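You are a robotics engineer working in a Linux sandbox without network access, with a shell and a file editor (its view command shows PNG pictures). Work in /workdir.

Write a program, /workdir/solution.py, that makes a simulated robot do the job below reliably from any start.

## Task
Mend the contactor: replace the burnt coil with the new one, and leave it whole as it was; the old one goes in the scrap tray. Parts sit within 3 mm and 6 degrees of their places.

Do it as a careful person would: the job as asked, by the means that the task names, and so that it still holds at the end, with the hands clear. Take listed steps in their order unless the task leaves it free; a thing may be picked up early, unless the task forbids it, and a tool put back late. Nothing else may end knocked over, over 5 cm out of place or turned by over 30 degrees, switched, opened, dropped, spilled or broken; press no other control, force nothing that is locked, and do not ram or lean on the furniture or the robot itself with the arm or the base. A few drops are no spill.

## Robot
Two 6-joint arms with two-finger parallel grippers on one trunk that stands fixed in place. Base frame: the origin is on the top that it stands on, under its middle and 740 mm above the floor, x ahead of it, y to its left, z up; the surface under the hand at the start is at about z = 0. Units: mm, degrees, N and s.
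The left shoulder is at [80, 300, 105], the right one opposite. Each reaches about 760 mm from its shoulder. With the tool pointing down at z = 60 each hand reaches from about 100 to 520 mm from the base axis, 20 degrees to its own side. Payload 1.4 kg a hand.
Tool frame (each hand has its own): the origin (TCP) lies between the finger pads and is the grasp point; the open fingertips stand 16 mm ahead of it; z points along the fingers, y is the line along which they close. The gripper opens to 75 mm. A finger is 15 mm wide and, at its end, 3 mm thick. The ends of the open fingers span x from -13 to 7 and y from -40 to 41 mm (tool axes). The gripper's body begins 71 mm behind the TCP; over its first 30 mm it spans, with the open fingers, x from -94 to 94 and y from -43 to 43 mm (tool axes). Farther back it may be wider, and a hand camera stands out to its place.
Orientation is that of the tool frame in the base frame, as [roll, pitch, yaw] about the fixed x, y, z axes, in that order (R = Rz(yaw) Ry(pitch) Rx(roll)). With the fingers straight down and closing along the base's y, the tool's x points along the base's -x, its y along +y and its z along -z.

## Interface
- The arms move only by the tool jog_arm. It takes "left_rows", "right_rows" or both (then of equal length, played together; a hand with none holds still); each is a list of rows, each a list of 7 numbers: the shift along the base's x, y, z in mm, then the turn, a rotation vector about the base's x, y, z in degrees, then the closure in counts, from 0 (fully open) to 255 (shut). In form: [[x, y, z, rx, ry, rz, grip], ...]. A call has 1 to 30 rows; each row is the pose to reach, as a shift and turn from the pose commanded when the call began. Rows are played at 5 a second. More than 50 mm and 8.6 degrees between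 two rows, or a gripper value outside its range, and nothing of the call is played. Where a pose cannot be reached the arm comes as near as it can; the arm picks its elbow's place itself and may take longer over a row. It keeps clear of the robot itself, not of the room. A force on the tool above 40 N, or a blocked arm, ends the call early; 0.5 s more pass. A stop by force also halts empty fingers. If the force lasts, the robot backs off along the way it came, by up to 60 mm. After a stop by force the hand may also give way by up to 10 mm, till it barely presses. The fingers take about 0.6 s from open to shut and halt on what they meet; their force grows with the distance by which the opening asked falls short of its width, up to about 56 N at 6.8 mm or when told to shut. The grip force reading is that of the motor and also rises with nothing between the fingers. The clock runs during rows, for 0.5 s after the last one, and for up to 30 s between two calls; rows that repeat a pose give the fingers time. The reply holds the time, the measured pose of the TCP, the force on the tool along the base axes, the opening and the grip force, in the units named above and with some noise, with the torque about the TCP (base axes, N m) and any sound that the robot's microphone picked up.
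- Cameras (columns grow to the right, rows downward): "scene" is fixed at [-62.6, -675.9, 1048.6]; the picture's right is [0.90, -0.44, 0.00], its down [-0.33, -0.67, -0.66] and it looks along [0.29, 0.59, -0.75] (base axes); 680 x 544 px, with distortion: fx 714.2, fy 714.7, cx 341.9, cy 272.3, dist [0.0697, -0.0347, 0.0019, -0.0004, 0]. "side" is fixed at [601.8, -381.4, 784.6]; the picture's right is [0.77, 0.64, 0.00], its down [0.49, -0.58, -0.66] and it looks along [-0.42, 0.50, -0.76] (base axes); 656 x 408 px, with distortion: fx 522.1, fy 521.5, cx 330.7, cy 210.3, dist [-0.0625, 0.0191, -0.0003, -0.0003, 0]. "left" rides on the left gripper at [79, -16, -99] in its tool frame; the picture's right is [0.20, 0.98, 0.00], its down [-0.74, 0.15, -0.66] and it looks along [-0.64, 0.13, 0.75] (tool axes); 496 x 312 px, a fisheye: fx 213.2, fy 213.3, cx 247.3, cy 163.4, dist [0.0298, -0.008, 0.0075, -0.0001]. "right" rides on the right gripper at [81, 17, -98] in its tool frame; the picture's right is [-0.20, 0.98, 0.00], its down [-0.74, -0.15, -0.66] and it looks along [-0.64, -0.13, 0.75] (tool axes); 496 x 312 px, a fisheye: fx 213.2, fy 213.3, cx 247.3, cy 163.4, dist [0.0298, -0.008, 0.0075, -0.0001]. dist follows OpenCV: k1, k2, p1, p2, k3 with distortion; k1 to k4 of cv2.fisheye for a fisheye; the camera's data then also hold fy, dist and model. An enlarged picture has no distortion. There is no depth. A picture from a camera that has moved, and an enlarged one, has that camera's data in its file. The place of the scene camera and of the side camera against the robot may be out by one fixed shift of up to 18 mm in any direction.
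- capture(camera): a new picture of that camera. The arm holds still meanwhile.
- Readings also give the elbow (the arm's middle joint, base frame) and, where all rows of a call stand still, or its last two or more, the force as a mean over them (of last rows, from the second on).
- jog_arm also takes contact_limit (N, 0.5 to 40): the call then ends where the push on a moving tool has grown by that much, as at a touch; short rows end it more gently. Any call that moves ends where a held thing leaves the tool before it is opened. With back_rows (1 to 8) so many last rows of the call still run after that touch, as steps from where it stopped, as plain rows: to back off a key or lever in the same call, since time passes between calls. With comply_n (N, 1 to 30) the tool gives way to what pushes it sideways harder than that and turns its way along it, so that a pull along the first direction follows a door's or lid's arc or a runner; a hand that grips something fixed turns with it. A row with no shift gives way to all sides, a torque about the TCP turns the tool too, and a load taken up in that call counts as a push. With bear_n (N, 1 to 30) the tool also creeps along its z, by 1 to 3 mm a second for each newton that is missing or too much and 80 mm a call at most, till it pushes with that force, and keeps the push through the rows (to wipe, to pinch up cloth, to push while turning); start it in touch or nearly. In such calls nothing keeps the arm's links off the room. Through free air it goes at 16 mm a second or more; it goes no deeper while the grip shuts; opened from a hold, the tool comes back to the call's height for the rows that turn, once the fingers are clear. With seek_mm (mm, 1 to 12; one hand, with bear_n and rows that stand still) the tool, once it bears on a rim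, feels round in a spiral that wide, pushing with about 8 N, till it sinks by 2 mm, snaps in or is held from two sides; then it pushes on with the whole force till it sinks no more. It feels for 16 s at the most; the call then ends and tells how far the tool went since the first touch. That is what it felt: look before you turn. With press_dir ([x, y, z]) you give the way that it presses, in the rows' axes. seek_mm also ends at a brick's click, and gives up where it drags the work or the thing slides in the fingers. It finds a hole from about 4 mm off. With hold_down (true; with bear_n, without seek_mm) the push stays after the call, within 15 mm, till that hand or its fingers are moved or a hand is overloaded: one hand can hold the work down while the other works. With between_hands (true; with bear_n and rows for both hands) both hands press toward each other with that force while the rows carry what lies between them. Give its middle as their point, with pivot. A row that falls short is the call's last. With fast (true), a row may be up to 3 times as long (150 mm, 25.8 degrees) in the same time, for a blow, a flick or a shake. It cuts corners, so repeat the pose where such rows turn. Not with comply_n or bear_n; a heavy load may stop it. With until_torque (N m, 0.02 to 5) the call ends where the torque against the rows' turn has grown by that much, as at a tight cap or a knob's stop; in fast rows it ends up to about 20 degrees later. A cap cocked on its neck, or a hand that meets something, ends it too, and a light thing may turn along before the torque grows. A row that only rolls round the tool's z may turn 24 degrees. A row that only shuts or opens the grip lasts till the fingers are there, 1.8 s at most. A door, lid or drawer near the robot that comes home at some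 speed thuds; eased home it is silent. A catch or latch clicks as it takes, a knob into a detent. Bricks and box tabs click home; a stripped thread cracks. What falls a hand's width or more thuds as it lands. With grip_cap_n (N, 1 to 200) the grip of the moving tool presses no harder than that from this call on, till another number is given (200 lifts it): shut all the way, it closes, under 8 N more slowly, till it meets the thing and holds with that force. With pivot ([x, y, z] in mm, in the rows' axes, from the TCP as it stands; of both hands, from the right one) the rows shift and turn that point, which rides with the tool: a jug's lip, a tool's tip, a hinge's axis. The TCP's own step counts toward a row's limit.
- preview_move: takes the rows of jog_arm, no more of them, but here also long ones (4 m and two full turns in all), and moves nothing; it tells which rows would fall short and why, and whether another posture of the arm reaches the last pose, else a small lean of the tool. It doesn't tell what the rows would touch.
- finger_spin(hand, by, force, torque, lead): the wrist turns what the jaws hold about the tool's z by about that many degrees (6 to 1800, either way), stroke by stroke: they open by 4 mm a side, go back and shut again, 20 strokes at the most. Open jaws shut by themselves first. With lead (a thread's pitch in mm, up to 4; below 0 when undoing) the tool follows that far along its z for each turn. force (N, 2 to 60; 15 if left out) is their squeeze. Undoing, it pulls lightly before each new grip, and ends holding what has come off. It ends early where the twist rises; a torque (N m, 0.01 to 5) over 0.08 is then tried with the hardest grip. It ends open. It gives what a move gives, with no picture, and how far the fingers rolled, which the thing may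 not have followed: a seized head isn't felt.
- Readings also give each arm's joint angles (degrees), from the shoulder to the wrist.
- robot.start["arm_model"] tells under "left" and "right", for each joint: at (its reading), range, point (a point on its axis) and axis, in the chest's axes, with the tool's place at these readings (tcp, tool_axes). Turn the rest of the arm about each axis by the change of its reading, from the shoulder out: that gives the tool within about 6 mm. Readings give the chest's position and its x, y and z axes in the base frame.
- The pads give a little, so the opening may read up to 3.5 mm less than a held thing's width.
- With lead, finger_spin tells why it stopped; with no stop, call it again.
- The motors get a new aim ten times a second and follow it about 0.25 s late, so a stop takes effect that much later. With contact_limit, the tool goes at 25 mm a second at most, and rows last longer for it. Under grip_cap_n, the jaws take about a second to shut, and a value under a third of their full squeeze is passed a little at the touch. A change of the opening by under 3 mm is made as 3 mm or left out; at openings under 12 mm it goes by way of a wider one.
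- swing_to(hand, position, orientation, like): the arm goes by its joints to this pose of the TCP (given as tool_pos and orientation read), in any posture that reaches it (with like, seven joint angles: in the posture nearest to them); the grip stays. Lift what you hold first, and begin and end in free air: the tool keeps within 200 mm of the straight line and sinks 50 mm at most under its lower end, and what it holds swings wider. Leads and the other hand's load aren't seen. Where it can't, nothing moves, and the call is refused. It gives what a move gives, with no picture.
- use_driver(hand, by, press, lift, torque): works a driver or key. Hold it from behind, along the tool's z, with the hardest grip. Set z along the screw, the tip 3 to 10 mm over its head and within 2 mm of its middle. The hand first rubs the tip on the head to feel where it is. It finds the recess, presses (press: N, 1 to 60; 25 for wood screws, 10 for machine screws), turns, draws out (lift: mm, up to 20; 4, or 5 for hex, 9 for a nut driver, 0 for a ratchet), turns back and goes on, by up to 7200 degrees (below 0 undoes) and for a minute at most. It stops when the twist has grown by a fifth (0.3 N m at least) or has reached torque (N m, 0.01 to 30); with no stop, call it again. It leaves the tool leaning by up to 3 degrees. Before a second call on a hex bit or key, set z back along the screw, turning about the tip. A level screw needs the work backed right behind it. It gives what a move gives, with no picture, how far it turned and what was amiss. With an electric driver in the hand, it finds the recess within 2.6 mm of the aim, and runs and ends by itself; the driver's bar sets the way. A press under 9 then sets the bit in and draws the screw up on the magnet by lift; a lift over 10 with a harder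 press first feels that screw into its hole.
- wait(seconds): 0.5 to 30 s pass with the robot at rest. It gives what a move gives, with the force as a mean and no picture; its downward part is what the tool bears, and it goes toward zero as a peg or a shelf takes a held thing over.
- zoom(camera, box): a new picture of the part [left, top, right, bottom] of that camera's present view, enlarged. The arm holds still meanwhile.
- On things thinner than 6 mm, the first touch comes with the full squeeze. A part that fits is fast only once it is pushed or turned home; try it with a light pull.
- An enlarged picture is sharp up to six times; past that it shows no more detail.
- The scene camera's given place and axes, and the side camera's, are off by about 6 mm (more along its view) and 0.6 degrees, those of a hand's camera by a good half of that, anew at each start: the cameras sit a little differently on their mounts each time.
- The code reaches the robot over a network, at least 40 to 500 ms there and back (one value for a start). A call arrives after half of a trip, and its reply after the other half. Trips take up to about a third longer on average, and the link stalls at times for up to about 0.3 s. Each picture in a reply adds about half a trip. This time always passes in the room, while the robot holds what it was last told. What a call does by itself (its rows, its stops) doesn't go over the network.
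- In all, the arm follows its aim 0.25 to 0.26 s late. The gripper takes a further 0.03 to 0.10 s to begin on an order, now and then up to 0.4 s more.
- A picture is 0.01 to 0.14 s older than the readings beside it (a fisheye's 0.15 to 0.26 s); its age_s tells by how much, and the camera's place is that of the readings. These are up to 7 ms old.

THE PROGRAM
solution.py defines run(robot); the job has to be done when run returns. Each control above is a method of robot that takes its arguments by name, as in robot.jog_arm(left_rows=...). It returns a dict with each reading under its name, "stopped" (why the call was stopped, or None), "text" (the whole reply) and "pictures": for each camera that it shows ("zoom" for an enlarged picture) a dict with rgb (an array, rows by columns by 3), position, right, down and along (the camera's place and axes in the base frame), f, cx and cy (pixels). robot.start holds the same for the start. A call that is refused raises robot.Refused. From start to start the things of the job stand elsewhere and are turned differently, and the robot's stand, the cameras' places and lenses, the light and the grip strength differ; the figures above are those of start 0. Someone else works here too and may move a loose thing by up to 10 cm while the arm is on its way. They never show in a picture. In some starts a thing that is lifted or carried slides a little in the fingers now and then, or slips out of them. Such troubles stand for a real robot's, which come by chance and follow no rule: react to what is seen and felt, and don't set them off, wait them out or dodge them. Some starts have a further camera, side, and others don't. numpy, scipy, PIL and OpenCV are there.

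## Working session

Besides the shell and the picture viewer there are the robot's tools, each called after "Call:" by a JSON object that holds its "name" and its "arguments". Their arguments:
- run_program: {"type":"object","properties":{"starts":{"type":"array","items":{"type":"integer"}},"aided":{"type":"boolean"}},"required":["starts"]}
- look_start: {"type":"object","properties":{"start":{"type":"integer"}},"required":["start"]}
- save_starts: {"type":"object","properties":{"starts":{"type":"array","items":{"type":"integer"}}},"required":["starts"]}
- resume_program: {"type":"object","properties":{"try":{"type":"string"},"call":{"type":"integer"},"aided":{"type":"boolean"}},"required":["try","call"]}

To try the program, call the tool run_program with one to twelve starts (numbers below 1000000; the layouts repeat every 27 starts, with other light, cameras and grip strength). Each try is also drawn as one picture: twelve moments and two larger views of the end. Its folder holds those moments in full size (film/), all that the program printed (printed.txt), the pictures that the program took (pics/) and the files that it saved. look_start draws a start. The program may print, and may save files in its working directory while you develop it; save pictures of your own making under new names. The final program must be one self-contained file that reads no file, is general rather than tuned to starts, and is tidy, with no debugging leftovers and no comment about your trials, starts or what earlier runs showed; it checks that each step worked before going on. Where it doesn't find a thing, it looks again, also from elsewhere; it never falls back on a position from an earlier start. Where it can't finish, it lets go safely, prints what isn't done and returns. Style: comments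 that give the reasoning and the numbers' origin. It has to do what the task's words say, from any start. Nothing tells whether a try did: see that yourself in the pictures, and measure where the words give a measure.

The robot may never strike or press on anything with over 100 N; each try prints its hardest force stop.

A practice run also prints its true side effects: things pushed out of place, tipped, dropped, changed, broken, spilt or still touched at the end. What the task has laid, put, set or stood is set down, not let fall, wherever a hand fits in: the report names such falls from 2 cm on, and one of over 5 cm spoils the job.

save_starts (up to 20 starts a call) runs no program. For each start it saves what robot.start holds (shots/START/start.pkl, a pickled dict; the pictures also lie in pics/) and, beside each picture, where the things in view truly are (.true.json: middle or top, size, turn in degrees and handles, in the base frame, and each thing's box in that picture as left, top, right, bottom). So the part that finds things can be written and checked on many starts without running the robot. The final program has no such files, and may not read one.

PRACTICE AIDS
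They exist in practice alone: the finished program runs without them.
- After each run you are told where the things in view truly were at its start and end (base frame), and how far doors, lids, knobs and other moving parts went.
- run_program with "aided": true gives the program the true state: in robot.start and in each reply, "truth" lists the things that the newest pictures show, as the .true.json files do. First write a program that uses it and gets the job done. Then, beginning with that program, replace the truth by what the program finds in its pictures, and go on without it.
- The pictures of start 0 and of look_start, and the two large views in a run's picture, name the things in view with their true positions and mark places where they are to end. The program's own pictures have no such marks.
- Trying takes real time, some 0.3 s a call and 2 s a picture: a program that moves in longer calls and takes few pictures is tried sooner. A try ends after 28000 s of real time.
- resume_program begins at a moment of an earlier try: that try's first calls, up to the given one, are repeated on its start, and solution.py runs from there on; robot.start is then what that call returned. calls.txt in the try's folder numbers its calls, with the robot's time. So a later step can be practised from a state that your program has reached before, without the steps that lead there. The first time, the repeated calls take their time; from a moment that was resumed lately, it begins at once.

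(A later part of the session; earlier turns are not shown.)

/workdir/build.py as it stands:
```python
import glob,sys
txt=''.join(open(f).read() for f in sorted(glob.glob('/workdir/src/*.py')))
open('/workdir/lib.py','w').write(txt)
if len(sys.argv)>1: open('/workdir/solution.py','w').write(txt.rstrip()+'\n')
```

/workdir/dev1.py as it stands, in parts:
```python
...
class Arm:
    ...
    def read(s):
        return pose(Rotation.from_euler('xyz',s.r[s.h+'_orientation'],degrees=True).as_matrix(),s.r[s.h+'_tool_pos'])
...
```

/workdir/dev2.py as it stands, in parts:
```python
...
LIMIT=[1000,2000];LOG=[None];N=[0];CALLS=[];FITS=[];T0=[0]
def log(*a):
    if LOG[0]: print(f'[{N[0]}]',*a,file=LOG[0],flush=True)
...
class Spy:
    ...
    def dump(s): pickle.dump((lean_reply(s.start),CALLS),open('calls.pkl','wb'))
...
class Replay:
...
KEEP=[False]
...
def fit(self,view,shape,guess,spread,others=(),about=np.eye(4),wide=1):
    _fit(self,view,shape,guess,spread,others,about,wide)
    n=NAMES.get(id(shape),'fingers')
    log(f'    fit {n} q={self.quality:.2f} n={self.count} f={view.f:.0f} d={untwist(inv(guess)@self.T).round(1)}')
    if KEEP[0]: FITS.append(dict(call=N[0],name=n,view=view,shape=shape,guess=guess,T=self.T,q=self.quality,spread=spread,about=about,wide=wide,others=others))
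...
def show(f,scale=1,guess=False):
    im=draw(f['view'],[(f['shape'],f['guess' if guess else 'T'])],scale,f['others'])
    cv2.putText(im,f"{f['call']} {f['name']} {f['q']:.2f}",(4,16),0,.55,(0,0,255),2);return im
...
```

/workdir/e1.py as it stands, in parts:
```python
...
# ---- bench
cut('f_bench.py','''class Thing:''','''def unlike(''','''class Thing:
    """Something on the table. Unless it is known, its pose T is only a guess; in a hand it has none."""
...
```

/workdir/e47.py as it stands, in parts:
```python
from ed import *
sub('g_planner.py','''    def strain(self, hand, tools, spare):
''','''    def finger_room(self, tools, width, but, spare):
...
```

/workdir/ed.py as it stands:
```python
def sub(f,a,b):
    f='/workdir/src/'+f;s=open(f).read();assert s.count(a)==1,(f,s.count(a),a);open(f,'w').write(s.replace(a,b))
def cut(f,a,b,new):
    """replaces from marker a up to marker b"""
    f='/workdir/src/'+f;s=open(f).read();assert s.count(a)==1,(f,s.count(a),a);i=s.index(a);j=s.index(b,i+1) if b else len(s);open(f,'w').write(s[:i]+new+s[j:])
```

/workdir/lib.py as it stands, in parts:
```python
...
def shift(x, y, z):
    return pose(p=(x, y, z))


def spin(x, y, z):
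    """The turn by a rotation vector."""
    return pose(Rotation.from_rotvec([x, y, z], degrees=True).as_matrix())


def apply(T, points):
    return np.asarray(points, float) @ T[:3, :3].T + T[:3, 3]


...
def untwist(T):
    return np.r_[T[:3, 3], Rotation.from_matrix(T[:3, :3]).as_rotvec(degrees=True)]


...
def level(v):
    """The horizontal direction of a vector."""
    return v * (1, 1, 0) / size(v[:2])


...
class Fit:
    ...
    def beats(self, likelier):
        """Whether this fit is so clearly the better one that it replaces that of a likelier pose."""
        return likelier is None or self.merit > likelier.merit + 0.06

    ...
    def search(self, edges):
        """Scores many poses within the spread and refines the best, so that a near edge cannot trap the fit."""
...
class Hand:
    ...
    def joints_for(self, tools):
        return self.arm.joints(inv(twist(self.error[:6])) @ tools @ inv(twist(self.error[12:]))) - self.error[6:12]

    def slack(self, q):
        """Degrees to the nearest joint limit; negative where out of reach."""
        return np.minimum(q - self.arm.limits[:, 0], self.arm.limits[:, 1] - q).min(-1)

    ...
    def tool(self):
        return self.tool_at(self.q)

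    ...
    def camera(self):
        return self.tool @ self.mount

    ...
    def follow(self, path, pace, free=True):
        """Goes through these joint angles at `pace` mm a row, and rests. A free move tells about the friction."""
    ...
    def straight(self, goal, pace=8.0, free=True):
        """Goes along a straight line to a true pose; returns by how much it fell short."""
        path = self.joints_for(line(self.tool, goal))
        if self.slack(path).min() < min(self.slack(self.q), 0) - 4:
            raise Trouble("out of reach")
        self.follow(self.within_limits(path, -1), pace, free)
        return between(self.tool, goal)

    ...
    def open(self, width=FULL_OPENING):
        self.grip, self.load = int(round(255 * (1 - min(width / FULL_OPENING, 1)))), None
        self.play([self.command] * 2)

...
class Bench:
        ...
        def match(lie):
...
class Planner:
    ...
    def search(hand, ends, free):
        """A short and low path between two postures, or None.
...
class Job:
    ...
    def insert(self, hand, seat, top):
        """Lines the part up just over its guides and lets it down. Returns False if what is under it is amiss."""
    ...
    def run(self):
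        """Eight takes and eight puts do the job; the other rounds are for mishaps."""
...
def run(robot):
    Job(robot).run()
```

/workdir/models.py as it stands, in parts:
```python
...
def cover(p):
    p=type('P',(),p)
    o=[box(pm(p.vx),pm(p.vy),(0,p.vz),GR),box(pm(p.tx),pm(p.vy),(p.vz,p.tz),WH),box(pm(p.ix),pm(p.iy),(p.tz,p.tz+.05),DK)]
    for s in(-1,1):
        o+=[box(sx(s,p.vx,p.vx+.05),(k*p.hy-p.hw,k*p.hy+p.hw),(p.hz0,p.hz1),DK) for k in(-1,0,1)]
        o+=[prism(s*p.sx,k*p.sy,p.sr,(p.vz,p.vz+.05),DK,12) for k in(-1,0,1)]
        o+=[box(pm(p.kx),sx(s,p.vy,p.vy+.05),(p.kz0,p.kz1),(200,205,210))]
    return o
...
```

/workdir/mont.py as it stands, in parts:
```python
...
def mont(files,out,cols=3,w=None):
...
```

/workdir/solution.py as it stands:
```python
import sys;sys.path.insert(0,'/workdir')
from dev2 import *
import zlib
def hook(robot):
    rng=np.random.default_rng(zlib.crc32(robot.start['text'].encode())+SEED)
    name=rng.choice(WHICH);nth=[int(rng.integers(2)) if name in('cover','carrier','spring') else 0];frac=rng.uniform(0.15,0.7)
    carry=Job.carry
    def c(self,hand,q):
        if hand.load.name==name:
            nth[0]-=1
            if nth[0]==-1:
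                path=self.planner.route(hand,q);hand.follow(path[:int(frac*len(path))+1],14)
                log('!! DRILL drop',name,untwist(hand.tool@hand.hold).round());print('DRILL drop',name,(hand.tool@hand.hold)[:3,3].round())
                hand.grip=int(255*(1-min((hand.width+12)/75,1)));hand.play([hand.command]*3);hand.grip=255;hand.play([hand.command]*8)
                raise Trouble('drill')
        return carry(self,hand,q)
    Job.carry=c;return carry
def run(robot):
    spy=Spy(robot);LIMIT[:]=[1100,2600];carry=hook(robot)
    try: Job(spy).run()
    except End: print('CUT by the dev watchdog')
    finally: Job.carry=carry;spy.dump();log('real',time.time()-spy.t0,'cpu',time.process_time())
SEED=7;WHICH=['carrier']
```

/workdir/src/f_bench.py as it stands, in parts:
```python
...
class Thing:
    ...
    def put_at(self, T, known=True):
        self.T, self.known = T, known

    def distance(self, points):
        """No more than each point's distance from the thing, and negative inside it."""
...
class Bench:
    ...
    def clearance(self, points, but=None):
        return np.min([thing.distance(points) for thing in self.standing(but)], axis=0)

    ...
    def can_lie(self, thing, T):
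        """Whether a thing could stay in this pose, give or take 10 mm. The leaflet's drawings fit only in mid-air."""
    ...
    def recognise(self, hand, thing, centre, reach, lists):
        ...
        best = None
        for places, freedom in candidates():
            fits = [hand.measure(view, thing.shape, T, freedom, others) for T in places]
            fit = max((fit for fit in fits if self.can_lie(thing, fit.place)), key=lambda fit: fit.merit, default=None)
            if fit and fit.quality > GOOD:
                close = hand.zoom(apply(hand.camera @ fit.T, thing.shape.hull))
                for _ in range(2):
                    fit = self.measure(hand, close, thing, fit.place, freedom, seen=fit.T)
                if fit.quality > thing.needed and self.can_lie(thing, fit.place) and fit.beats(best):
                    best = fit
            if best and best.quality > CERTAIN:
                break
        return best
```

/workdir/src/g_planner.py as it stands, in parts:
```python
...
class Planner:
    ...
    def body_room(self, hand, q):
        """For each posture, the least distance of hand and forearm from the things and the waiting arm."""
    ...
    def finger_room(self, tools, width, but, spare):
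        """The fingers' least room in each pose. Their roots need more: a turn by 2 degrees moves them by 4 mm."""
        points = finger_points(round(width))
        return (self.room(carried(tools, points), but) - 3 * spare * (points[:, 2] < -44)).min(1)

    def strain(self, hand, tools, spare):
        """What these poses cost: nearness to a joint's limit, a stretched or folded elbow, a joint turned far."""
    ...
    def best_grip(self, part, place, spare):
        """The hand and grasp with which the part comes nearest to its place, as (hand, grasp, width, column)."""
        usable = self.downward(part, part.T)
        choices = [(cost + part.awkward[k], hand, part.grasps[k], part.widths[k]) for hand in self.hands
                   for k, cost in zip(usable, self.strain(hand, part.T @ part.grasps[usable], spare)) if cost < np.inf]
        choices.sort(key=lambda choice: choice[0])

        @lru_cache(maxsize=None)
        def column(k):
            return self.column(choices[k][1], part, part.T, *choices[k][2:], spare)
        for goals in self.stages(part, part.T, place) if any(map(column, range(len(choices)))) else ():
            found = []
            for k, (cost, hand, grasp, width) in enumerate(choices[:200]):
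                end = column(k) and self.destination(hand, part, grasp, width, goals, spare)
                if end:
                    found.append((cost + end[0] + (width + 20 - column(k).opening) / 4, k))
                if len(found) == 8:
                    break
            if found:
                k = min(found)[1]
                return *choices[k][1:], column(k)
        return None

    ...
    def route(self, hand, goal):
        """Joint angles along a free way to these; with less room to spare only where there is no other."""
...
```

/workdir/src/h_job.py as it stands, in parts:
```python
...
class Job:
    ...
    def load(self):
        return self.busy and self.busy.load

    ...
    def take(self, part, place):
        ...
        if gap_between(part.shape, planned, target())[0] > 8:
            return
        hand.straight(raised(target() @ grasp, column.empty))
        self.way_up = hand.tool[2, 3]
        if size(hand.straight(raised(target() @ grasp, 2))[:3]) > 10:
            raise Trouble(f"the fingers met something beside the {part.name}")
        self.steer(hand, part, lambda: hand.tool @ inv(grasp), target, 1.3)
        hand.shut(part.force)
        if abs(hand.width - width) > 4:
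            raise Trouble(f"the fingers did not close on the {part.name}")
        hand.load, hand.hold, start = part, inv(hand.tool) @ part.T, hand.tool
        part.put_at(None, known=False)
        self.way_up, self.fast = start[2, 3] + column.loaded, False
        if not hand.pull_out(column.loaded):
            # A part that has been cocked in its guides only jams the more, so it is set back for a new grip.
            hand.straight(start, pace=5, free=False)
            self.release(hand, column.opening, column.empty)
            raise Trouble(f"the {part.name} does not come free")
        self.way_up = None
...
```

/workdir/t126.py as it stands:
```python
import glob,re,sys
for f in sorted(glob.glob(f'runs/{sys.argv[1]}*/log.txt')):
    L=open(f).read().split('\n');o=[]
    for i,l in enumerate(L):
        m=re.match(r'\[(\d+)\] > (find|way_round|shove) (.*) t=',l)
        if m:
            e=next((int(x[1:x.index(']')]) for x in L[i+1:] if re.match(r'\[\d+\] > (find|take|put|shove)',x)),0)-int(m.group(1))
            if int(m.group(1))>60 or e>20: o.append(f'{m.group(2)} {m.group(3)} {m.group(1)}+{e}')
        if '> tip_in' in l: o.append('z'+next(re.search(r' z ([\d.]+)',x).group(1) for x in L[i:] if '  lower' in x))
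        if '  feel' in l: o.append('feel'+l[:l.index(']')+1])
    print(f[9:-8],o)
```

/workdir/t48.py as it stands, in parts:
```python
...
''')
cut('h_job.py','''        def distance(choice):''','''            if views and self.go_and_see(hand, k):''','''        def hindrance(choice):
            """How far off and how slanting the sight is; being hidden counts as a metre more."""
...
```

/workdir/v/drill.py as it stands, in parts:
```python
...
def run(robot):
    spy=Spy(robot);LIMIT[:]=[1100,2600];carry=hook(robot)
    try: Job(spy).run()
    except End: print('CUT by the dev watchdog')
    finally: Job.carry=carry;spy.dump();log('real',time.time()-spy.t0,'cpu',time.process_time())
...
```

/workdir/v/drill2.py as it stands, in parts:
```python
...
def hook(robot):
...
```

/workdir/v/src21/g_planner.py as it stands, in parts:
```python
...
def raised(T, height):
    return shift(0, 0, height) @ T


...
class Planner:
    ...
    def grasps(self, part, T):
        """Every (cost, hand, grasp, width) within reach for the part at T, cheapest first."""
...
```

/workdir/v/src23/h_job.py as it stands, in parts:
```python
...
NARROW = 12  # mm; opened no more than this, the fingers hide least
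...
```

```bash
cd /workdir && cp v/final65.py solution.py; grep -E '^\[[0-9]+\] (> (take|put|find|way|shove)|!!|  shut|  taking)' runs/066_start2023/log.txt | sed -e 's/ t=.*//' | cut -c1-140 | sed -n 8,70p
```

```text
[87] > take carrier table
[87]   taking right carrier q=[49. 21. 86. 65. 98. 43.] grasp=[ -5.   0.  36.   0. -10.   0.] w=40 (45, 30, 60)
[98]   shut w 39.5
[101] > put right table
[102] !! DRILL drop carrier [316. -50.  92.  -1.   2.  12.]
[104] !! TROUBLE in put: drill
[107] > find carrier
[116] > take spring table
[116]   taking right spring q=[50. 22. 90. 58. 94. 14.] grasp=[ -4.  -2.  22.   3. -10.  30.] w=30 (30, 25, 50)
[125]   shut w 29.1
[128] > put right table
[147] > take burnt coil tray
[147]   taking right burnt coil q=[ 53.  17. 103.  46. 106.  45.] grasp=[ -6.   0.  24.   0. -20.   0.] w=46 (35, 55, 66)
[166]   shut w 45.5
[169] > put right tray
[185] > take new coil seat
[185]   taking left new coil q=[ 22.  17. 108.  38.  78. -28.] grasp=[  6.  -0.  24.  31.  -0. 177.] w=46 (35, 15, 66)
[199]   shut w 45.5
[203] > put left seat
[204] !! jog_arm stopped in row 14 (left hand): the held thing left the tool; the commanded pose is now the measured one []
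[204] !! TROUBLE in carry: stopped in row 14 (left hand): the held thing left the tool; the commanded pose is now the measured one
[207] > find new coil
[214] > take new coil seat
[214]   taking left new coil q=[ 32.  11. 116.  52.  90.  27.] grasp=[ -4.  -0.   3. 180.  -0.  -0.] w=46 (35, 105, 66)
[222]   shut w 37.7
[222] !! TROUBLE in take: the fingers did not close on the new coil
[225] > take new coil seat
[225]   taking left new coil q=[ 30.  19. 106.  62.  87.  25.] grasp=[ -3.  -0.   2. 179.   0.  16.] w=46 (35, 105, 66)
[252]   shut w 37.7
[252] !! TROUBLE in take: the fingers did not close on the new coil
[255] > take new coil seat
[255]   taking left new coil q=[ 35.   9. 117.  51.  97.  33.] grasp=[ -5.  -0.   3. 180.  -0.  -8.] w=46 (35, 100, 66)
[267]   shut w 38.0
[267] !! TROUBLE in take: the fingers did not close on the new coil
[270] > take new coil seat
[270]   taking left new coil q=[ 33.  13. 113.  56.  94.  32.] grasp=[ -4.  -0.   3. 180.  -0.  -0.] w=46 (35, 100, 66)
[280]   shut w 37.7
[280] !! TROUBLE in take: the fingers did not close on the new coil
[283] > take new coil seat
[283]   taking left new coil q=[ 32.  17. 108.  61.  92.  35.] grasp=[ -3.  -0.   2. 180.   0.   8.] w=46 (35, 100, 66)
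[294]   shut w 37.7
[294] !! TROUBLE in take: the fingers did not close on the new coil
[297] > take new coil seat
[297]   taking left new coil q=[ 30.  19. 108.  61.  92.  36.] grasp=[ -3.  -0.   2. 180.   0.   8.] w=46 (35, 100, 66)
[306]   shut w 38.0
[306] !! TROUBLE in take: the fingers did not close on the new coil
[309] > take new coil seat
[309]   taking left new coil q=[ 29.  18. 109.  61.  91.  39.] grasp=[ -3.  -0.   2. 180.   0.   8.] w=46 (80, 105, 66)
[321]   shut w 37.7
[321] !! TROUBLE in take: the fingers did not close on the new coil
[324] > take new coil seat
[324]   taking left new coil q=[ 29.  14. 112.  59.  91.  43.] grasp=[ -4.  -0.   3. 180.  -0.  -0.] w=46 (80, 105, 66)
[334]   shut w 37.7
[334] !! TROUBLE in take: the fingers did not close on the new coil
```

```bash
cd /workdir && awk -F'[][]' '$2>=207 && $2<=230' runs/066_start2023/log.txt | grep -E 'fit NEW|pick' | awk '/fit NEW/{split($4,a,"=");if(a[2]<0.55)next}1' | cut -c1-100 | head -40; cat > t127.py <<'E'
from dev2 import *
sys.path.insert(0,'v');import drill;drill.SEED=7;drill.WHICH=['carrier']
d='runs/066_start2023';rb=Replay(d,232);drill.hook(rb);job=Job(rb);KEEP[0]=True
try: job.run()
except End: pass
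F=[f for f in FITS if f['name']=='NEW_COIL' and f['call']>=207]
best={f['call']:f for f in sorted(F,key=lambda f:f['q'])};print(sorted(best))
pickle.dump([best[k] for k in sorted(best)],open('v/nf.pkl','wb'))
mont([cv2.resize(show(best[k],2),(420,420)) for k in sorted(best)][:6],'v/a.png',3)
E
python3 t127.py
```

```text
[207] > pick_out left new coil   t=443.9
[208]     fit NEW_COIL q=0.56 n=359 f=373 d=[ -8.   18.8 -13.4  -4.4  -9.3   0.3]
[210] > pick_out left new coil    t=456.1
[211]     fit NEW_COIL q=0.74 n=65 f=462 d=[-7.9 -2.7  0.   0.  -0.1 -4.5]
[211]     fit NEW_COIL q=0.74 n=65 f=462 d=[ 7.9  2.7  0.  -0.   0.1 -4.5]
[211]     fit NEW_COIL q=0.77 n=65 f=462 d=[ 7.   4.6  0.  -0.   0.1 10.3]
[211]     fit NEW_COIL q=0.77 n=65 f=462 d=[-7.  -4.6  0.   0.  -0.1 10.3]
[212]     fit NEW_COIL q=0.60 n=61 f=1116 d=[-0.7 -0.5 -0.5  0.  -0.1 -0. ]
[212]     fit NEW_COIL q=0.60 n=61 f=1116 d=[-0.3 -0.1 -0.5  0.  -0.1 -0. ]
[212]     fit NEW_COIL q=0.59 n=113 f=462 d=[  6.9   2.2  -3.3   7.1 -16.4  10. ]
[212]     fit NEW_COIL q=0.79 n=55 f=462 d=[ 0.9  2.2  1.3  1.1 17.6 12.3]
[213]     fit NEW_COIL q=0.64 n=21 f=462 d=[ 11.    2.    4.4 -12.1  -3.5   8.4]
[213]     fit NEW_COIL q=0.64 n=21 f=462 d=[-11.   -2.    4.4  12.1   3.5   8.4]
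[214]     fit NEW_COIL q=0.76 n=38 f=1160 d=[ -5.8  -1.7  -2.3  10.1   1.8 -11.6]
[214]     fit NEW_COIL q=0.76 n=38 f=1160 d=[-0.1  0.3  0.   1.4  0.4  0.8]
[214]     fit NEW_COIL q=0.64 n=523 f=462 d=[ 24.8  -3.8  -8.6  -2.6  -1.1 -11.7]
[214]     fit NEW_COIL q=0.60 n=701 f=462 d=[-24.3  -3.6  12.3  -4.8  -1.6  10.8]
[214]     fit NEW_COIL q=0.59 n=524 f=462 d=[-29.5  10.6   1.1   1.9  19.7 -12.8]
[228]     fit NEW_COIL q=0.71 n=51 f=720 d=[-0.1  2.2  4.4  0.  -1.1  0.3]
DRILL drop carrier [316. -50.  92.]
[208, 211, 212, 213, 214, 217, 221, 228, 232]
```

View /workdir/v/a.png

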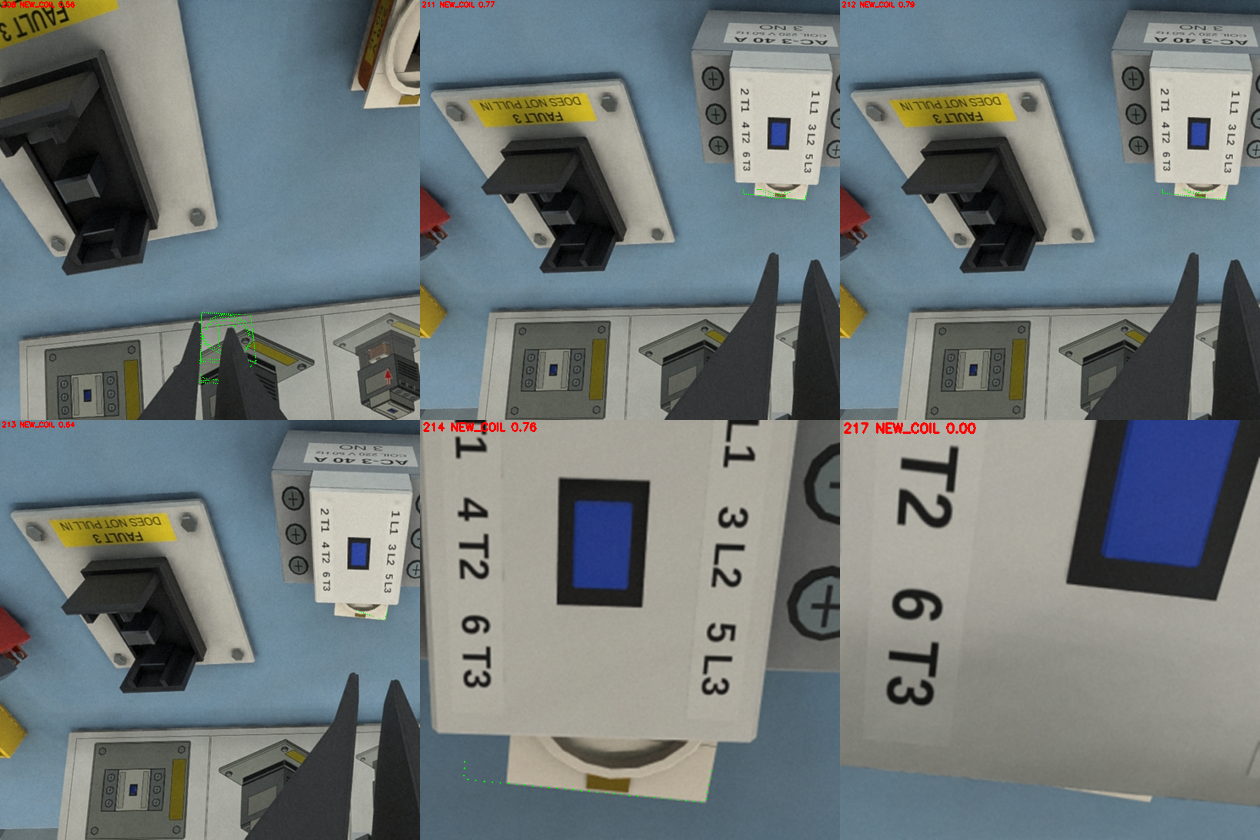

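```bash
cd /workdir && cat > t128.py <<'E'
import glob,re
R=[];H=[]
for f in sorted(glob.glob('runs/0[3-9]*/log.txt')):
    L=open(f).read().split('\n');idx=[i for i,l in enumerate(L) if re.match(r'\[\d+\] >',l)]
    for a,b in zip(idx,idx[1:]):
        if '> pick_out' in L[a] and re.search('> (take|find|put|way)',L[b]):
            F=[re.match(r'\[(\d+)\]\s+fit (\w+) q=([\d.]+) n=(\d+) f=(\d+)',l) for l in L[a:b]];F=[m for m in F if m and m[2]!='BASE']
            if not F: continue
            C=[m for m in F if m[5]!=F[0][5] and float(m[3])>=.65]
            if C:
                m=max(C,key=lambda m:float(m[3])*int(m[4])/(int(m[4])+100));R.append((int(m[4]),m[2],m[3],f[5:-8],m[1]))
        if '> take' in L[a]:
            F=[re.match(r'\[(\d+)\]\s+fit (\w+) q=([\d.]+) n=(\d+) f=(\d+)',l) for l in L[a:b]];F=[m for m in F if m and m[2]!='BASE']
            if F: H.append((max(int(m[4]) for m in F),F[0][2],F[0][3],f[5:-8],F[0][1]))
R.sort();print(len(R));[print(r) for r in R[:14]]
H.sort();print(len(H));print([r for r in H[:30] if '066_start2023' not in r[3]][:14])
E
python3 t128.py; grep -n -A14 '^def trace' src/*.py | cut -d- -f3- | head -18
```

```text
749
(29, 'SPRING', '0.73', '044_start197', '540')
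(34, 'SPRING', '0.65', '063_start1012', '219')
(38, 'NEW_COIL', '0.76', '066_start2023', '214')
(92, 'COVER', '0.72', '037_start123', '370')
(111, 'SPRING', '0.95', '042_start145', '269')
(148, 'CARRIER', '0.70', '063_start1026', '303')
(186, 'COVER', '0.78', '037_start123', '647')
(198, 'COVER', '0.74', '037_start123', '577')
(210, 'COVER', '0.79', '037_start123', '623')
(220, 'COVER', '0.79', '037_start123', '632')
(222, 'SPRING', '0.96', '043_start179', '164')
(248, 'TRAY', '0.97', '062_start1026', '488')
(268, 'TRAY', '0.98', '062_start1015', '349')
(273, 'OLD_COIL', '0.76', '043_start175', '162')
1985
[(129, 'COVER', '0.22', '037_start123', '644'), (133, 'COVER', '0.41', '037_start123', '582'), (141, 'COVER', '0.45', '037_start123', '616'), (160, 'COVER', '0.15', '037_start123', '592'), (162, 'OLD_COIL', '0.95', '035_start86', '134'), (164, 'OLD_COIL', '0.97', '044_start194', '137'), (167, 'OLD_COIL', '0.97', '043_start176', '143'), (172, 'OLD_COIL', '0.91', '032_start68', '157'), (172, 'OLD_COIL', '0.96', '066_start2003', '148'), (173, 'OLD_COIL', '0.96', '064_start2003', '140'), (174, 'OLD_COIL', '0.91', '041_start149', '145'), (176, 'OLD_COIL', '0.95', '065_start2012', '148'), (177, 'OLD_COIL', '0.91', '034_start68', '143'), (182, 'OLD_COIL', '0.84', '030_start14', '141')]
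src/c_vision.py:80:def trace(scene, rays):
    """Depth, colour, normal and index of what each ray meets; scene lists (shape, pose in the camera)."""
    depth, normal = np.full(len(rays), np.inf), np.zeros((len(rays), 3))
    colour, which = np.tile(np.array(MAT, float), (len(rays), 1)), np.full(len(rays), -1)
    for k, (shape, T) in enumerate(scene):
        corners = apply(T, shape.hull)
        near = np.arange(len(rays))
        if corners[:, 2].min() > 1:
            flat = corners[:, :2] / corners[:, 2:]
            near = np.flatnonzero(((rays[:, :2] >= flat.min(0)) & (rays[:, :2] <= flat.max(0))).all(1))
        if len(near) and corners[:, 2].max() > 1:
            d, c, n = shape.cast(inv(T)[:3, 3], rays[near] @ T[:3, :3])
            first = d < depth[near]
            i = near[first]
            depth[i], colour[i], normal[i], which[i] = d[first], c[first], n[first] @ T[:3, :3].T, k
```

```bash
cd /workdir && python3 - <<'E'
from ed import *
sub('g_planner.py','''        choices = [(cost + part.awkward[k], hand, part.grasps[k], part.widths[k]) for hand in self.hands
                   for k, cost in zip(usable, self.strain(hand, part.T @ part.grasps[usable], spare)) if cost < np.inf]
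''','''
        def costs(hand):
            """Best is a grasp that can be watched, and the cover is tall enough to hide a part from the camera."""
            tools = part.T @ part.grasps[usable]
            sight = np.linspace(part.middle, (tools @ hand.mount)[:, :3, 3], 12)
            return self.strain(hand, tools, spare) + 10 * (self.bench.cover.distance(sight).min(0) < 0)
        choices = [(cost + part.awkward[k], hand, part.grasps[k], part.widths[k]) for hand in self.hands
                   for k, cost in zip(usable, costs(hand)) if cost < np.inf]
''')
sub('f_bench.py','''                if fit.quality > thing.needed and self.can_lie(thing, fit.place) and fit.beats(best):
''','''                # Under 100 edge points are a sliver, which fits in several lies; a clear view has 200 to 700.
                telling = fit.quality > thing.needed and fit.count > 100
                if telling and self.can_lie(thing, fit.place) and fit.beats(best):
''')
sub('h_job.py','''        if abs(hand.width - width) > 4:
''','''        if abs(hand.width - width) > 4:
            part.known = False
''')
E
python3 build.py; awk 'length>120' src/*.py; sed -e "s/^SEED=.*/SEED=7;WHICH=['carrier']/" v/drill.py > solution.py
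cat > v/drill3.py <<'E'
import sys;sys.path.insert(0,'/workdir')
from dev2 import *
import zlib
def hook(robot):
    rng=np.random.default_rng(zlib.crc32(robot.start['text'].encode())+SEED);name=rng.choice(WHICH)
    carry=Job.carry;done=[]
    def c(self,hand,q):
        if hand.load.name==name and not done:
            done.append(1);C=self.bench.cover;part=hand.load;best=None;now=hand.tool@hand.hold
            for a,turn in product((-25,0,25),range(0,360,30)):
                d=apply(spin(0,0,a),level(C.middle-hand.arm.points[0]))
                for r in range(40,140,4):
                    P=shift(*(C.middle+r*d)[:2],12)@spin(0,0,turn)
                    if C.distance(apply(P,part.skin)).min()>12: break
                T=P@inv(hand.hold);tools=np.array([raised(T,z) for z in(0,30,60,95)]);qq=hand.joints_for(tools)
                if hand.slack(qq).min()<3 or self.planner.body_room(hand,qq).min()<5 or self.planner.finger_room(tools,hand.width+12,None,0).min()<4: continue
                if self.bench.clearance(apply(P,part.skin)).min()<8: continue
                cost=self.planner.strain(hand,tools,1).sum()+abs(a)/5
                if best is None or cost<best[0]: best=cost,T,tools[-1]
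            if best and np.isfinite(best[0]):
                hand.follow(self.planner.route(hand,hand.joints_for(best[2])),14);hand.straight(best[1],free=False)
                log('!! DRILL drop',untwist(hand.tool@hand.hold).round());print('DRILL drop',name,(hand.tool@hand.hold)[:3,3].round())
                P=shift(*rng.normal(size=2)*25,-12)@hand.tool@hand.hold@spin(0,0,rng.uniform(-80,80));hand.open(hand.width+12);hand.straight(best[2],free=False);hand.open(NARROW)
                part.put_at(P,known=False)
                return False
        return carry(self,hand,q)
    Job.carry=c;return carry
def run(robot):
    spy=Spy(robot);LIMIT[:]=[1100,2600];carry=hook(robot)
    try: Job(spy).run()
    except End: print('CUT by the dev watchdog')
    finally: Job.carry=carry;spy.dump();log('real',time.time()-spy.t0,'cpu',time.process_time())
SEED=1;WHICH=['new coil','new coil','burnt coil','spring','carrier']
E
cp v/drill3.py solution.py
```

```text
(no output)
```

Call:
{"name": "run_program", "arguments": {"starts": [2023,2000,2005,2009,2013,2017]}}

```text
start 2023: the program ran to its end; ended at 675 s after 377 calls; force stops 0; side effects: none; picture: runs/067_start2023/film.png
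truly, at the start (base frame, mm): new coil middle [393.0, 140.0, 16.0], turned -146.0 degrees; contactor cover middle [300.0, -20.0, 69.0], turned -90.0 degrees; scrap tray top [391.0, -304.0, 3.0], turned -98.0 degrees; scrap tray middle [391.0, -304.0, 18.0], turned -98.0 degrees; leaflet middle [550.0, 21.0, 133.0], turned -91.0 degrees; green coil middle [150.0, -480.0, 25.0], turned 9.0 degrees
truly, at the end (base frame, mm): new coil middle [301.0, -20.0, 36.0], turned -90.0 degrees; return spring middle [301.0, -20.0, 58.0], turned -92.0 degrees; contact carrier middle [300.0, -20.0, 79.0], turned -90.0 degrees; contactor cover middle [300.0, -20.0, 69.0], turned -90.0 degrees; burnt coil middle [390.0, -305.0, 20.0], turned -95.0 degrees; scrap tray top [391.0, -304.0, 3.0], turned -98.0 degrees; green coil middle [150.0, -480.0, 25.0], turned 9.0 degrees; scrap tray middle [391.0, -304.0, 18.0], turned -98.0 degrees
The contactor is mended, and the burnt coil is in the scrap tray.

start 2000: the program ran to its end; ended at 789 s after 379 calls; force stops 0; side effects: none; picture: runs/067_start2000/film.png
truly, at the start (base frame, mm): new coil middle [449.0, 88.0, 16.0], turned 144.0 degrees; contactor cover middle [350.0, 80.0, 69.0], turned -90.0 degrees; scrap tray top [263.0, -184.0, 3.0], turned -90.0 degrees; scrap tray middle [263.0, -184.0, 18.0], turned -90.0 degrees; green coil middle [200.0, -380.0, 25.0], turned 9.0 degrees; leaflet middle [603.0, 7.0, 133.0], turned -90.0 degrees
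truly, at the end (base frame, mm): new coil middle [351.0, 79.0, 36.0], turned 90.0 degrees; return spring middle [351.0, 80.0, 58.0], turned -94.0 degrees; contactor cover middle [350.0, 80.0, 69.0], turned -90.0 degrees; burnt coil middle [263.0, -181.0, 20.0], turned 180.0 degrees; scrap tray top [263.0, -184.0, 3.0], turned -90.0 degrees; green coil middle [200.0, -380.0, 25.0], turned 9.0 degrees; scrap tray middle [263.0, -184.0, 18.0], turned -90.0 degrees
DRILL drop new coil [456. 225.   9.]
The contactor is mended, and the burnt coil is in the scrap tray.

start 2005: the program ran to its end; ended at 590 s after 344 calls; force stops 0; side effects: none; picture: runs/067_start2005/film.png
truly, at the start (base frame, mm): new coil middle [330.0, 143.0, 16.0], turned -21.0 degrees; contactor cover middle [350.0, 30.0, 69.0], turned -90.0 degrees; scrap tray top [377.0, -206.0, 3.0], turned -105.0 degrees; scrap tray middle [377.0, -206.0, 18.0], turned -105.0 degrees; green coil middle [200.0, -430.0, 25.0], turned 9.0 degrees; leaflet middle [598.0, 86.0, 133.0], turned -94.0 degrees
truly, at the end (base frame, mm): new coil middle [351.0, 30.0, 36.0], turned -90.0 degrees; return spring middle [352.0, 30.0, 58.0], turned -78.0 degrees; contactor cover middle [350.0, 30.0, 69.0], turned -90.0 degrees; burnt coil middle [375.0, -207.0, 20.0], turned -59.0 degrees; scrap tray top [377.0, -206.0, 3.0], turned -105.0 degrees; green coil middle [200.0, -430.0, 25.0], turned 9.0 degrees; scrap tray middle [377.0, -206.0, 18.0], turned -105.0 degrees
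The contactor is mended, and the burnt coil is in the scrap tray.

start 2009: the program ran to its end; ended at 576 s after 346 calls; force stops 0; side effects: none; picture: runs/067_start2009/film.png
truly, at the start (base frame, mm): new coil middle [270.0, 220.0, 16.0], turned 146.0 degrees; contactor cover middle [300.0, -20.0, 69.0], turned -90.0 degrees; scrap tray top [358.0, -297.0, 3.0], turned -118.0 degrees; scrap tray middle [358.0, -297.0, 18.0], turned -118.0 degrees; leaflet middle [563.0, 49.0, 133.0], turned -95.0 degrees; green coil middle [150.0, -480.0, 25.0], turned 9.0 degrees
truly, at the end (base frame, mm): new coil middle [301.0, -19.0, 36.0], turned 90.0 degrees; return spring middle [301.0, -20.0, 58.0], turned -111.0 degrees; contact carrier middle [300.0, -20.0, 79.0], turned -90.0 degrees; contactor cover middle [300.0, -20.0, 69.0], turned -90.0 degrees; burnt coil middle [357.0, -296.0, 20.0], turned -90.0 degrees; scrap tray top [358.0, -297.0, 3.0], turned -118.0 degrees; green coil middle [150.0, -480.0, 25.0], turned 9.0 degrees; scrap tray middle [358.0, -297.0, 18.0], turned -118.0 degrees
The contactor is mended, and the burnt coil is in the scrap tray.

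start 2013: the program ran to its end; ended at 831 s after 392 calls; force stops 0; side effects: none; picture: runs/067_start2013/film.png
truly, at the start (base frame, mm): new coil middle [273.0, 35.0, 16.0], turned 122.0 degrees; contactor cover middle [350.0, -70.0, 69.0], turned -90.0 degrees; scrap tray top [317.0, -212.0, 3.0], turned -88.0 degrees; scrap tray middle [317.0, -212.0, 18.0], turned -88.0 degrees; leaflet middle [589.0, -162.0, 133.0], turned -86.0 degrees; green coil middle [200.0, -530.0, 25.0], turned 9.0 degrees
truly, at the end (base frame, mm): new coil middle [351.0, -69.0, 36.0], turned 90.0 degrees; contactor cover middle [350.0, -70.0, 69.0], turned -90.0 degrees; burnt coil middle [315.0, -212.0, 20.0], turned -59.0 degrees; scrap tray top [317.0, -212.0, 3.0], turned -88.0 degrees; green coil middle [200.0, -530.0, 25.0], turned 9.0 degrees; scrap tray middle [317.0, -212.0, 18.0], turned -88.0 degrees
DRILL drop new coil [ 444. -464.    9.]
The contactor is mended, and the burnt coil is in the scrap tray.

start 2017: the program ran to its end; ended at 597 s after 318 calls; force stops 0; side effects: none; picture: runs/067_start2017/film.png
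truly, at the start (base frame, mm): new coil middle [221.0, 170.0, 16.0], turned -17.0 degrees; contactor cover middle [300.0, 80.0, 69.0], turned -90.0 degrees; scrap tray top [339.0, -93.0, 3.0], turned -74.0 degrees; scrap tray middle [339.0, -93.0, 18.0], turned -74.0 degrees; green coil middle [150.0, -380.0, 25.0], turned 9.0 degrees; leaflet middle [526.0, 46.0, 133.0], turned -91.0 degrees
truly, at the end (base frame, mm): new coil middle [301.0, 79.0, 36.0], turned -90.0 degrees; return spring middle [301.0, 79.0, 58.0], turned -94.0 degrees; contactor cover middle [300.0, 80.0, 69.0], turned -90.0 degrees; burnt coil middle [338.0, -92.0, 20.0], turned -147.0 degrees; scrap tray top [339.0, -93.0, 3.0], turned -74.0 degrees; green coil middle [150.0, -380.0, 25.0], turned 9.0 degrees
The contactor is mended, and the burnt coil is in the scrap tray.
```

```bash
cd /workdir && python3 t126.py 067; python3 - <<'E'
import pickle,zlib
s,_=pickle.load(open('/workdir/runs/066_start2023/calls.pkl','rb'));c=zlib.crc32(s['text'].encode())
t=open('/workdir/v/drill.py').read()
t=t.replace("name=rng.choice(WHICH)",f"name=rng.choice(['carrier'] if zlib.crc32(robot.start['text'].encode())=={c} else WHICH)")
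t=t[:t.index('SEED=1;')]+"SEED=7;WHICH=['cover','cover','spring','spring','new coil','new coil','burnt coil']\n"
open('/workdir/solution.py','w').write(t)
E
```

```text
start2000 ['find new coil 201+2', 'z49.8']
start2005 ['z51.3']
start2009 ['z49.8']
start2013 ['find new coil 181+2', 'find new coil 198+2', 'z50.4']
start2017 ['z51.4']
start2023 ['find new coil 195+2', 'z50.8']
```

Call:
{"name": "run_program", "arguments": {"starts": [2023,2001,2002,2004,2007,2008,2010,2011,2012,2014,2015,2018]}}

```text
start 2023: the program ran to its end; ended at 972 s after 455 calls; force stops 0; side effects: none; picture: runs/068_start2023/film.png
truly, at the start (base frame, mm): new coil middle [393.0, 140.0, 16.0], turned -146.0 degrees; contactor cover middle [300.0, -20.0, 69.0], turned -90.0 degrees; scrap tray top [391.0, -304.0, 3.0], turned -98.0 degrees; scrap tray middle [391.0, -304.0, 18.0], turned -98.0 degrees; leaflet middle [550.0, 21.0, 133.0], turned -91.0 degrees; green coil middle [150.0, -480.0, 25.0], turned 9.0 degrees
truly, at the end (base frame, mm): new coil middle [301.0, -19.0, 36.0], turned -90.0 degrees; contact carrier middle [299.0, -20.0, 79.0], turned -90.0 degrees; contactor cover middle [300.0, -20.0, 69.0], turned -90.0 degrees; burnt coil middle [390.0, -304.0, 20.0], turned -96.0 degrees; scrap tray top [392.0, -305.0, 3.0], turned -98.0 degrees; green coil middle [150.0, -480.0, 25.0], turned 9.0 degrees; scrap tray middle [392.0, -305.0, 18.0], turned -98.0 degrees
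DRILL drop carrier [315. -52.  91.]
The contactor is mended, and the burnt coil is in the scrap tray.

start 2001: the program ran to its end; ended at 1109 s after 508 calls; force stops 0; side effects: none; picture: runs/068_start2001/film.png
truly, at the start (base frame, mm): new coil middle [272.0, 251.0, 16.0], turned 92.0 degrees; contactor cover middle [300.0, -20.0, 69.0], turned -90.0 degrees; scrap tray top [250.0, -314.0, 3.0], turned -107.0 degrees; scrap tray middle [250.0, -314.0, 18.0], turned -107.0 degrees; leaflet middle [551.0, 82.0, 133.0], turned -88.0 degrees; green coil middle [150.0, -480.0, 25.0], turned 9.0 degrees
truly, at the end (base frame, mm): new coil middle [299.0, -21.0, 36.0], turned 90.0 degrees; return spring middle [299.0, -21.0, 58.0], turned -89.0 degrees; contact carrier middle [299.0, -20.0, 79.0], turned -90.0 degrees; contactor cover middle [300.0, -20.0, 69.0], turned -90.0 degrees; burnt coil middle [246.0, -314.0, 20.0], turned 180.0 degrees; scrap tray top [250.0, -314.0, 3.0], turned -107.0 degrees; green coil middle [150.0, -480.0, 25.0], turned 9.0 degrees; scrap tray middle [250.0, -314.0, 18.0], turned -107.0 degrees
DRILL drop spring [321. -55.  95.]
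The contactor is mended, and the burnt coil is in the scrap tray.

start 2002: the program ran to its end; ended at 694 s after 374 calls; force stops 0; side effects: none; picture: runs/068_start2002/film.png
truly, at the start (base frame, mm): new coil middle [250.0, 79.0, 16.0], turned -160.0 degrees; contactor cover middle [300.0, -70.0, 69.0], turned -90.0 degrees; scrap tray top [468.0, -320.0, 3.0], turned -100.0 degrees; scrap tray middle [468.0, -320.0, 18.0], turned -100.0 degrees; leaflet middle [504.0, 12.0, 133.0], turned -99.0 degrees; green coil middle [150.0, -530.0, 25.0], turned 9.0 degrees
truly, at the end (base frame, mm): new coil middle [301.0, -71.0, 36.0], turned 90.0 degrees; contactor cover middle [300.0, -70.0, 69.0], turned -90.0 degrees; burnt coil middle [466.0, -320.0, 20.0], turned -92.0 degrees; scrap tray top [468.0, -320.0, 3.0], turned -100.0 degrees; green coil middle [150.0, -530.0, 25.0], turned 9.0 degrees; scrap tray middle [468.0, -320.0, 18.0], turned -100.0 degrees
DRILL drop spring [317.  35.  32.]
The contactor is mended, and the burnt coil is in the scrap tray.

start 2004: the program ran to its end; ended at 673 s after 372 calls; force stops 0; side effects: none; picture: runs/068_start2004/film.png
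truly, at the start (base frame, mm): new coil middle [397.0, 81.0, 16.0], turned 137.0 degrees; contactor cover middle [350.0, -20.0, 69.0], turned -90.0 degrees; scrap tray top [464.0, -309.0, 3.0], turned -48.0 degrees; scrap tray middle [464.0, -309.0, 18.0], turned -48.0 degrees; green coil middle [200.0, -480.0, 25.0], turned 9.0 degrees; leaflet middle [622.0, 51.0, 133.0], turned -89.0 degrees
truly, at the end (base frame, mm): new coil middle [351.0, -19.0, 36.0], turned 90.0 degrees; contactor cover middle [350.0, -20.0, 69.0], turned -90.0 degrees; burnt coil middle [462.0, -310.0, 20.0], turned -87.0 degrees; scrap tray top [464.0, -309.0, 3.0], turned -48.0 degrees; green coil middle [200.0, -480.0, 25.0], turned 9.0 degrees; scrap tray middle [464.0, -309.0, 18.0], turned -48.0 degrees
DRILL drop new coil [376.  69.  45.]
The contactor is mended, and the burnt coil is in the scrap tray.

start 2007: the program ran to its end; ended at 1337 s after 556 calls; force stops 0; side effects: none; picture: runs/068_start2007/film.png
truly, at the start (base frame, mm): new coil middle [206.0, 229.0, 16.0], turned 37.0 degrees; contactor cover middle [250.0, -20.0, 69.0], turned -90.0 degrees; scrap tray top [304.0, -253.0, 3.0], turned -83.0 degrees; scrap tray middle [304.0, -253.0, 18.0], turned -83.0 degrees; leaflet middle [516.0, 13.0, 133.0], turned -87.0 degrees; green coil middle [100.0, -480.0, 25.0], turned 9.0 degrees
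truly, at the end (base frame, mm): new coil middle [249.0, -20.0, 36.0], turned 90.0 degrees; contactor cover middle [250.0, -20.0, 69.0], turned -90.0 degrees; burnt coil middle [301.0, -252.0, 20.0], turned -92.0 degrees; scrap tray top [304.0, -253.0, 3.0], turned -83.0 degrees; green coil middle [100.0, -480.0, 25.0], turned 9.0 degrees; scrap tray middle [304.0, -253.0, 18.0], turned -83.0 degrees
DRILL drop spring [205.  35.  86.]
The contactor is mended, and the burnt coil is in the scrap tray.

start 2008: the program ran to its end; ended at 999 s after 448 calls; force stops 0; side effects: none; picture: runs/068_start2008/film.png
truly, at the start (base frame, mm): new coil middle [200.0, 164.0, 16.0], turned 39.0 degrees; contactor cover middle [350.0, 130.0, 69.0], turned -90.0 degrees; scrap tray top [312.0, -106.0, 3.0], turned -123.0 degrees; green coil middle [200.0, -330.0, 25.0], turned 9.0 degrees; scrap tray middle [312.0, -106.0, 18.0], turned -123.0 degrees; leaflet middle [598.0, 149.0, 133.0], turned -84.0 degrees
truly, at the end (base frame, mm): new coil middle [351.0, 131.0, 36.0], turned -90.0 degrees; contact carrier middle [349.0, 129.0, 79.0], turned -90.0 degrees; contactor cover middle [350.0, 130.0, 69.0], turned -90.0 degrees; burnt coil middle [312.0, -106.0, 20.0], turned -152.0 degrees; scrap tray top [312.0, -106.0, 3.0], turned -123.0 degrees; green coil middle [200.0, -330.0, 25.0], turned 9.0 degrees; scrap tray middle [312.0, -106.0, 18.0], turned -123.0 degrees
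DRILL drop spring [378.  55.  62.]
The contactor is mended, and the burnt coil is in the scrap tray.

start 2010: the program ran to its end; ended at 3016 s after 1101 calls; force stops 0; side effects: repair burnt was dropped, not set down; picture: runs/068_start2010/film.png
truly, at the start (base frame, mm): new coil middle [324.0, 111.0, 16.0], turned 159.0 degrees; contactor cover middle [300.0, -20.0, 69.0], turned -90.0 degrees; scrap tray top [243.0, -325.0, 3.0], turned -105.0 degrees; scrap tray middle [243.0, -325.0, 18.0], turned -105.0 degrees; leaflet middle [541.0, -9.0, 133.0], turned -92.0 degrees; green coil middle [150.0, -480.0, 25.0], turned 9.0 degrees
truly, at the end (base frame, mm): new coil middle [324.0, 111.0, 16.0], turned 159.0 degrees; return spring middle [346.0, 225.0, 10.0], turned -86.0 degrees; contact carrier middle [209.0, 145.0, 25.0], turned -28.0 degrees; contactor cover middle [335.0, -184.0, 45.0], turned -57.0 degrees; burnt coil middle [364.0, -256.0, 19.0], turned -73.0 degrees; scrap tray top [243.0, -325.0, 3.0], turned -105.0 degrees; green coil middle [150.0, -480.0, 25.0], turned 9.0 degrees; scrap tray middle [243.0, -325.0, 18.0], turned -105.0 degrees; leaflet middle [541.0, -9.0, 133.0], turned -92.0 degrees
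DRILL drop burnt coil [ 360. -242.  118.]
CUT by the dev watchdog

start 2011: the program ran to its end; ended at 795 s after 475 calls; force stops 0; side effects: none; picture: runs/068_start2011/film.png
truly, at the start (base frame, mm): new coil middle [437.0, 80.0, 16.0], turned 6.0 degrees; contactor cover middle [350.0, 80.0, 69.0], turned -90.0 degrees; scrap tray top [298.0, -142.0, 3.0], turned -67.0 degrees; scrap tray middle [298.0, -142.0, 18.0], turned -67.0 degrees; green coil middle [200.0, -380.0, 25.0], turned 9.0 degrees; leaflet middle [615.0, 168.0, 133.0], turned -91.0 degrees
truly, at the end (base frame, mm): new coil middle [351.0, 79.0, 36.0], turned -90.0 degrees; return spring middle [351.0, 79.0, 58.0], turned -19.0 degrees; contactor cover middle [350.0, 80.0, 69.0], turned -90.0 degrees; burnt coil middle [297.0, -141.0, 20.0], turned -179.0 degrees; scrap tray top [298.0, -142.0, 3.0], turned -67.0 degrees; green coil middle [200.0, -380.0, 25.0], turned 9.0 degrees; scrap tray middle [298.0, -142.0, 18.0], turned -67.0 degrees
DRILL drop spring [288.  26.  88.]
The contactor is mended, and the burnt coil is in the scrap tray.

start 2012: the program ran to its end; ended at 1218 s after 537 calls; force stops 0; side effects: none; picture: runs/068_start2012/film.png
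truly, at the start (base frame, mm): new coil middle [324.0, 183.0, 16.0], turned -94.0 degrees; contactor cover middle [350.0, 30.0, 69.0], turned -90.0 degrees; scrap tray top [279.0, -242.0, 3.0], turned -80.0 degrees; scrap tray middle [279.0, -242.0, 18.0], turned -80.0 degrees; leaflet middle [584.0, 129.0, 133.0], turned -104.0 degrees; green coil middle [200.0, -430.0, 25.0], turned 9.0 degrees
truly, at the end (base frame, mm): new coil middle [351.0, 30.0, 36.0], turned -90.0 degrees; return spring middle [351.0, 30.0, 58.0], turned -92.0 degrees; contact carrier middle [349.0, 30.0, 79.0], turned -90.0 degrees; contactor cover middle [350.0, 30.0, 69.0], turned -90.0 degrees; burnt coil middle [278.0, -243.0, 20.0], turned -150.0 degrees; scrap tray top [279.0, -242.0, 3.0], turned -80.0 degrees; green coil middle [200.0, -430.0, 25.0], turned 9.0 degrees; scrap tray middle [279.0, -242.0, 18.0], turned -80.0 degrees
DRILL drop burnt coil [ 323. -109.   76.]
The contactor is mended, and the burnt coil is in the scrap tray.

start 2014: the program ran to its end; ended at 798 s after 382 calls; force stops 0; side effects: none; picture: runs/068_start2014/film.png
truly, at the start (base frame, mm): new coil middle [357.0, 138.0, 16.0], turned -105.0 degrees; contactor cover middle [350.0, -20.0, 69.0], turned -90.0 degrees; scrap tray top [464.0, -321.0, 3.0], turned -126.0 degrees; scrap tray middle [464.0, -321.0, 18.0], turned -126.0 degrees; leaflet middle [540.0, 108.0, 133.0], turned -85.0 degrees; green coil middle [200.0, -480.0, 25.0], turned 9.0 degrees
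truly, at the end (base frame, mm): new coil middle [351.0, -19.0, 36.0], turned -90.0 degrees; contactor cover middle [350.0, -20.0, 69.0], turned -89.0 degrees; burnt coil middle [465.0, -321.0, 20.0], turned -89.0 degrees; scrap tray top [464.0, -321.0, 3.0], turned -126.0 degrees; green coil middle [200.0, -480.0, 25.0], turned 9.0 degrees; scrap tray middle [464.0, -321.0, 18.0], turned -126.0 degrees
DRILL drop spring [ 363. -100.   58.]
The contactor is mended, and the burnt coil is in the scrap tray.

start 2015: the program ran to its end; ended at 1602 s after 669 calls; force stops 0; side effects: none; picture: runs/068_start2015/film.png
truly, at the start (base frame, mm): new coil middle [322.0, 100.0, 16.0], turned 112.0 degrees; contactor cover middle [350.0, -20.0, 69.0], turned -90.0 degrees; scrap tray top [311.0, -299.0, 3.0], turned -69.0 degrees; scrap tray middle [311.0, -299.0, 18.0], turned -69.0 degrees; leaflet middle [532.0, 43.0, 133.0], turned -93.0 degrees; green coil middle [200.0, -480.0, 25.0], turned 9.0 degrees
truly, at the end (base frame, mm): new coil middle [351.0, -19.0, 36.0], turned 90.0 degrees; return spring middle [351.0, -20.0, 58.0], turned -89.0 degrees; contact carrier middle [350.0, -21.0, 79.0], turned -90.0 degrees; contactor cover middle [350.0, -20.0, 69.0], turned -90.0 degrees; burnt coil middle [309.0, -299.0, 20.0], turned -89.0 degrees; scrap tray top [311.0, -299.0, 3.0], turned -69.0 degrees; green coil middle [200.0, -480.0, 25.0], turned 9.0 degrees; scrap tray middle [311.0, -299.0, 18.0], turned -69.0 degrees
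DRILL drop spring [ 359. -107.   54.]
The contactor is mended, and the burnt coil is in the scrap tray.

start 2018: the program ran to its end; ended at 638 s after 369 calls; force stops 0; side effects: none; picture: runs/068_start2018/film.png
truly, at the start (base frame, mm): new coil middle [383.0, 132.0, 16.0], turned 51.0 degrees; contactor cover middle [350.0, 30.0, 69.0], turned -90.0 degrees; scrap tray top [270.0, -194.0, 3.0], turned -78.0 degrees; scrap tray middle [270.0, -194.0, 18.0], turned -78.0 degrees; green coil middle [200.0, -430.0, 25.0], turned 9.0 degrees; leaflet middle [617.0, -7.0, 133.0], turned -85.0 degrees
truly, at the end (base frame, mm): new coil middle [351.0, 29.0, 36.0], turned 90.0 degrees; return spring middle [351.0, 29.0, 58.0], turned -92.0 degrees; contactor cover middle [350.0, 30.0, 69.0], turned -90.0 degrees; burnt coil middle [270.0, -193.0, 20.0], turned -151.0 degrees; scrap tray top [270.0, -194.0, 3.0], turned -78.0 degrees; green coil middle [200.0, -430.0, 25.0], turned 9.0 degrees; scrap tray middle [270.0, -194.0, 18.0], turned -78.0 degrees
DRILL drop new coil [380. 131.  38.]
The contactor is mended, and the burnt coil is in the scrap tray.
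```

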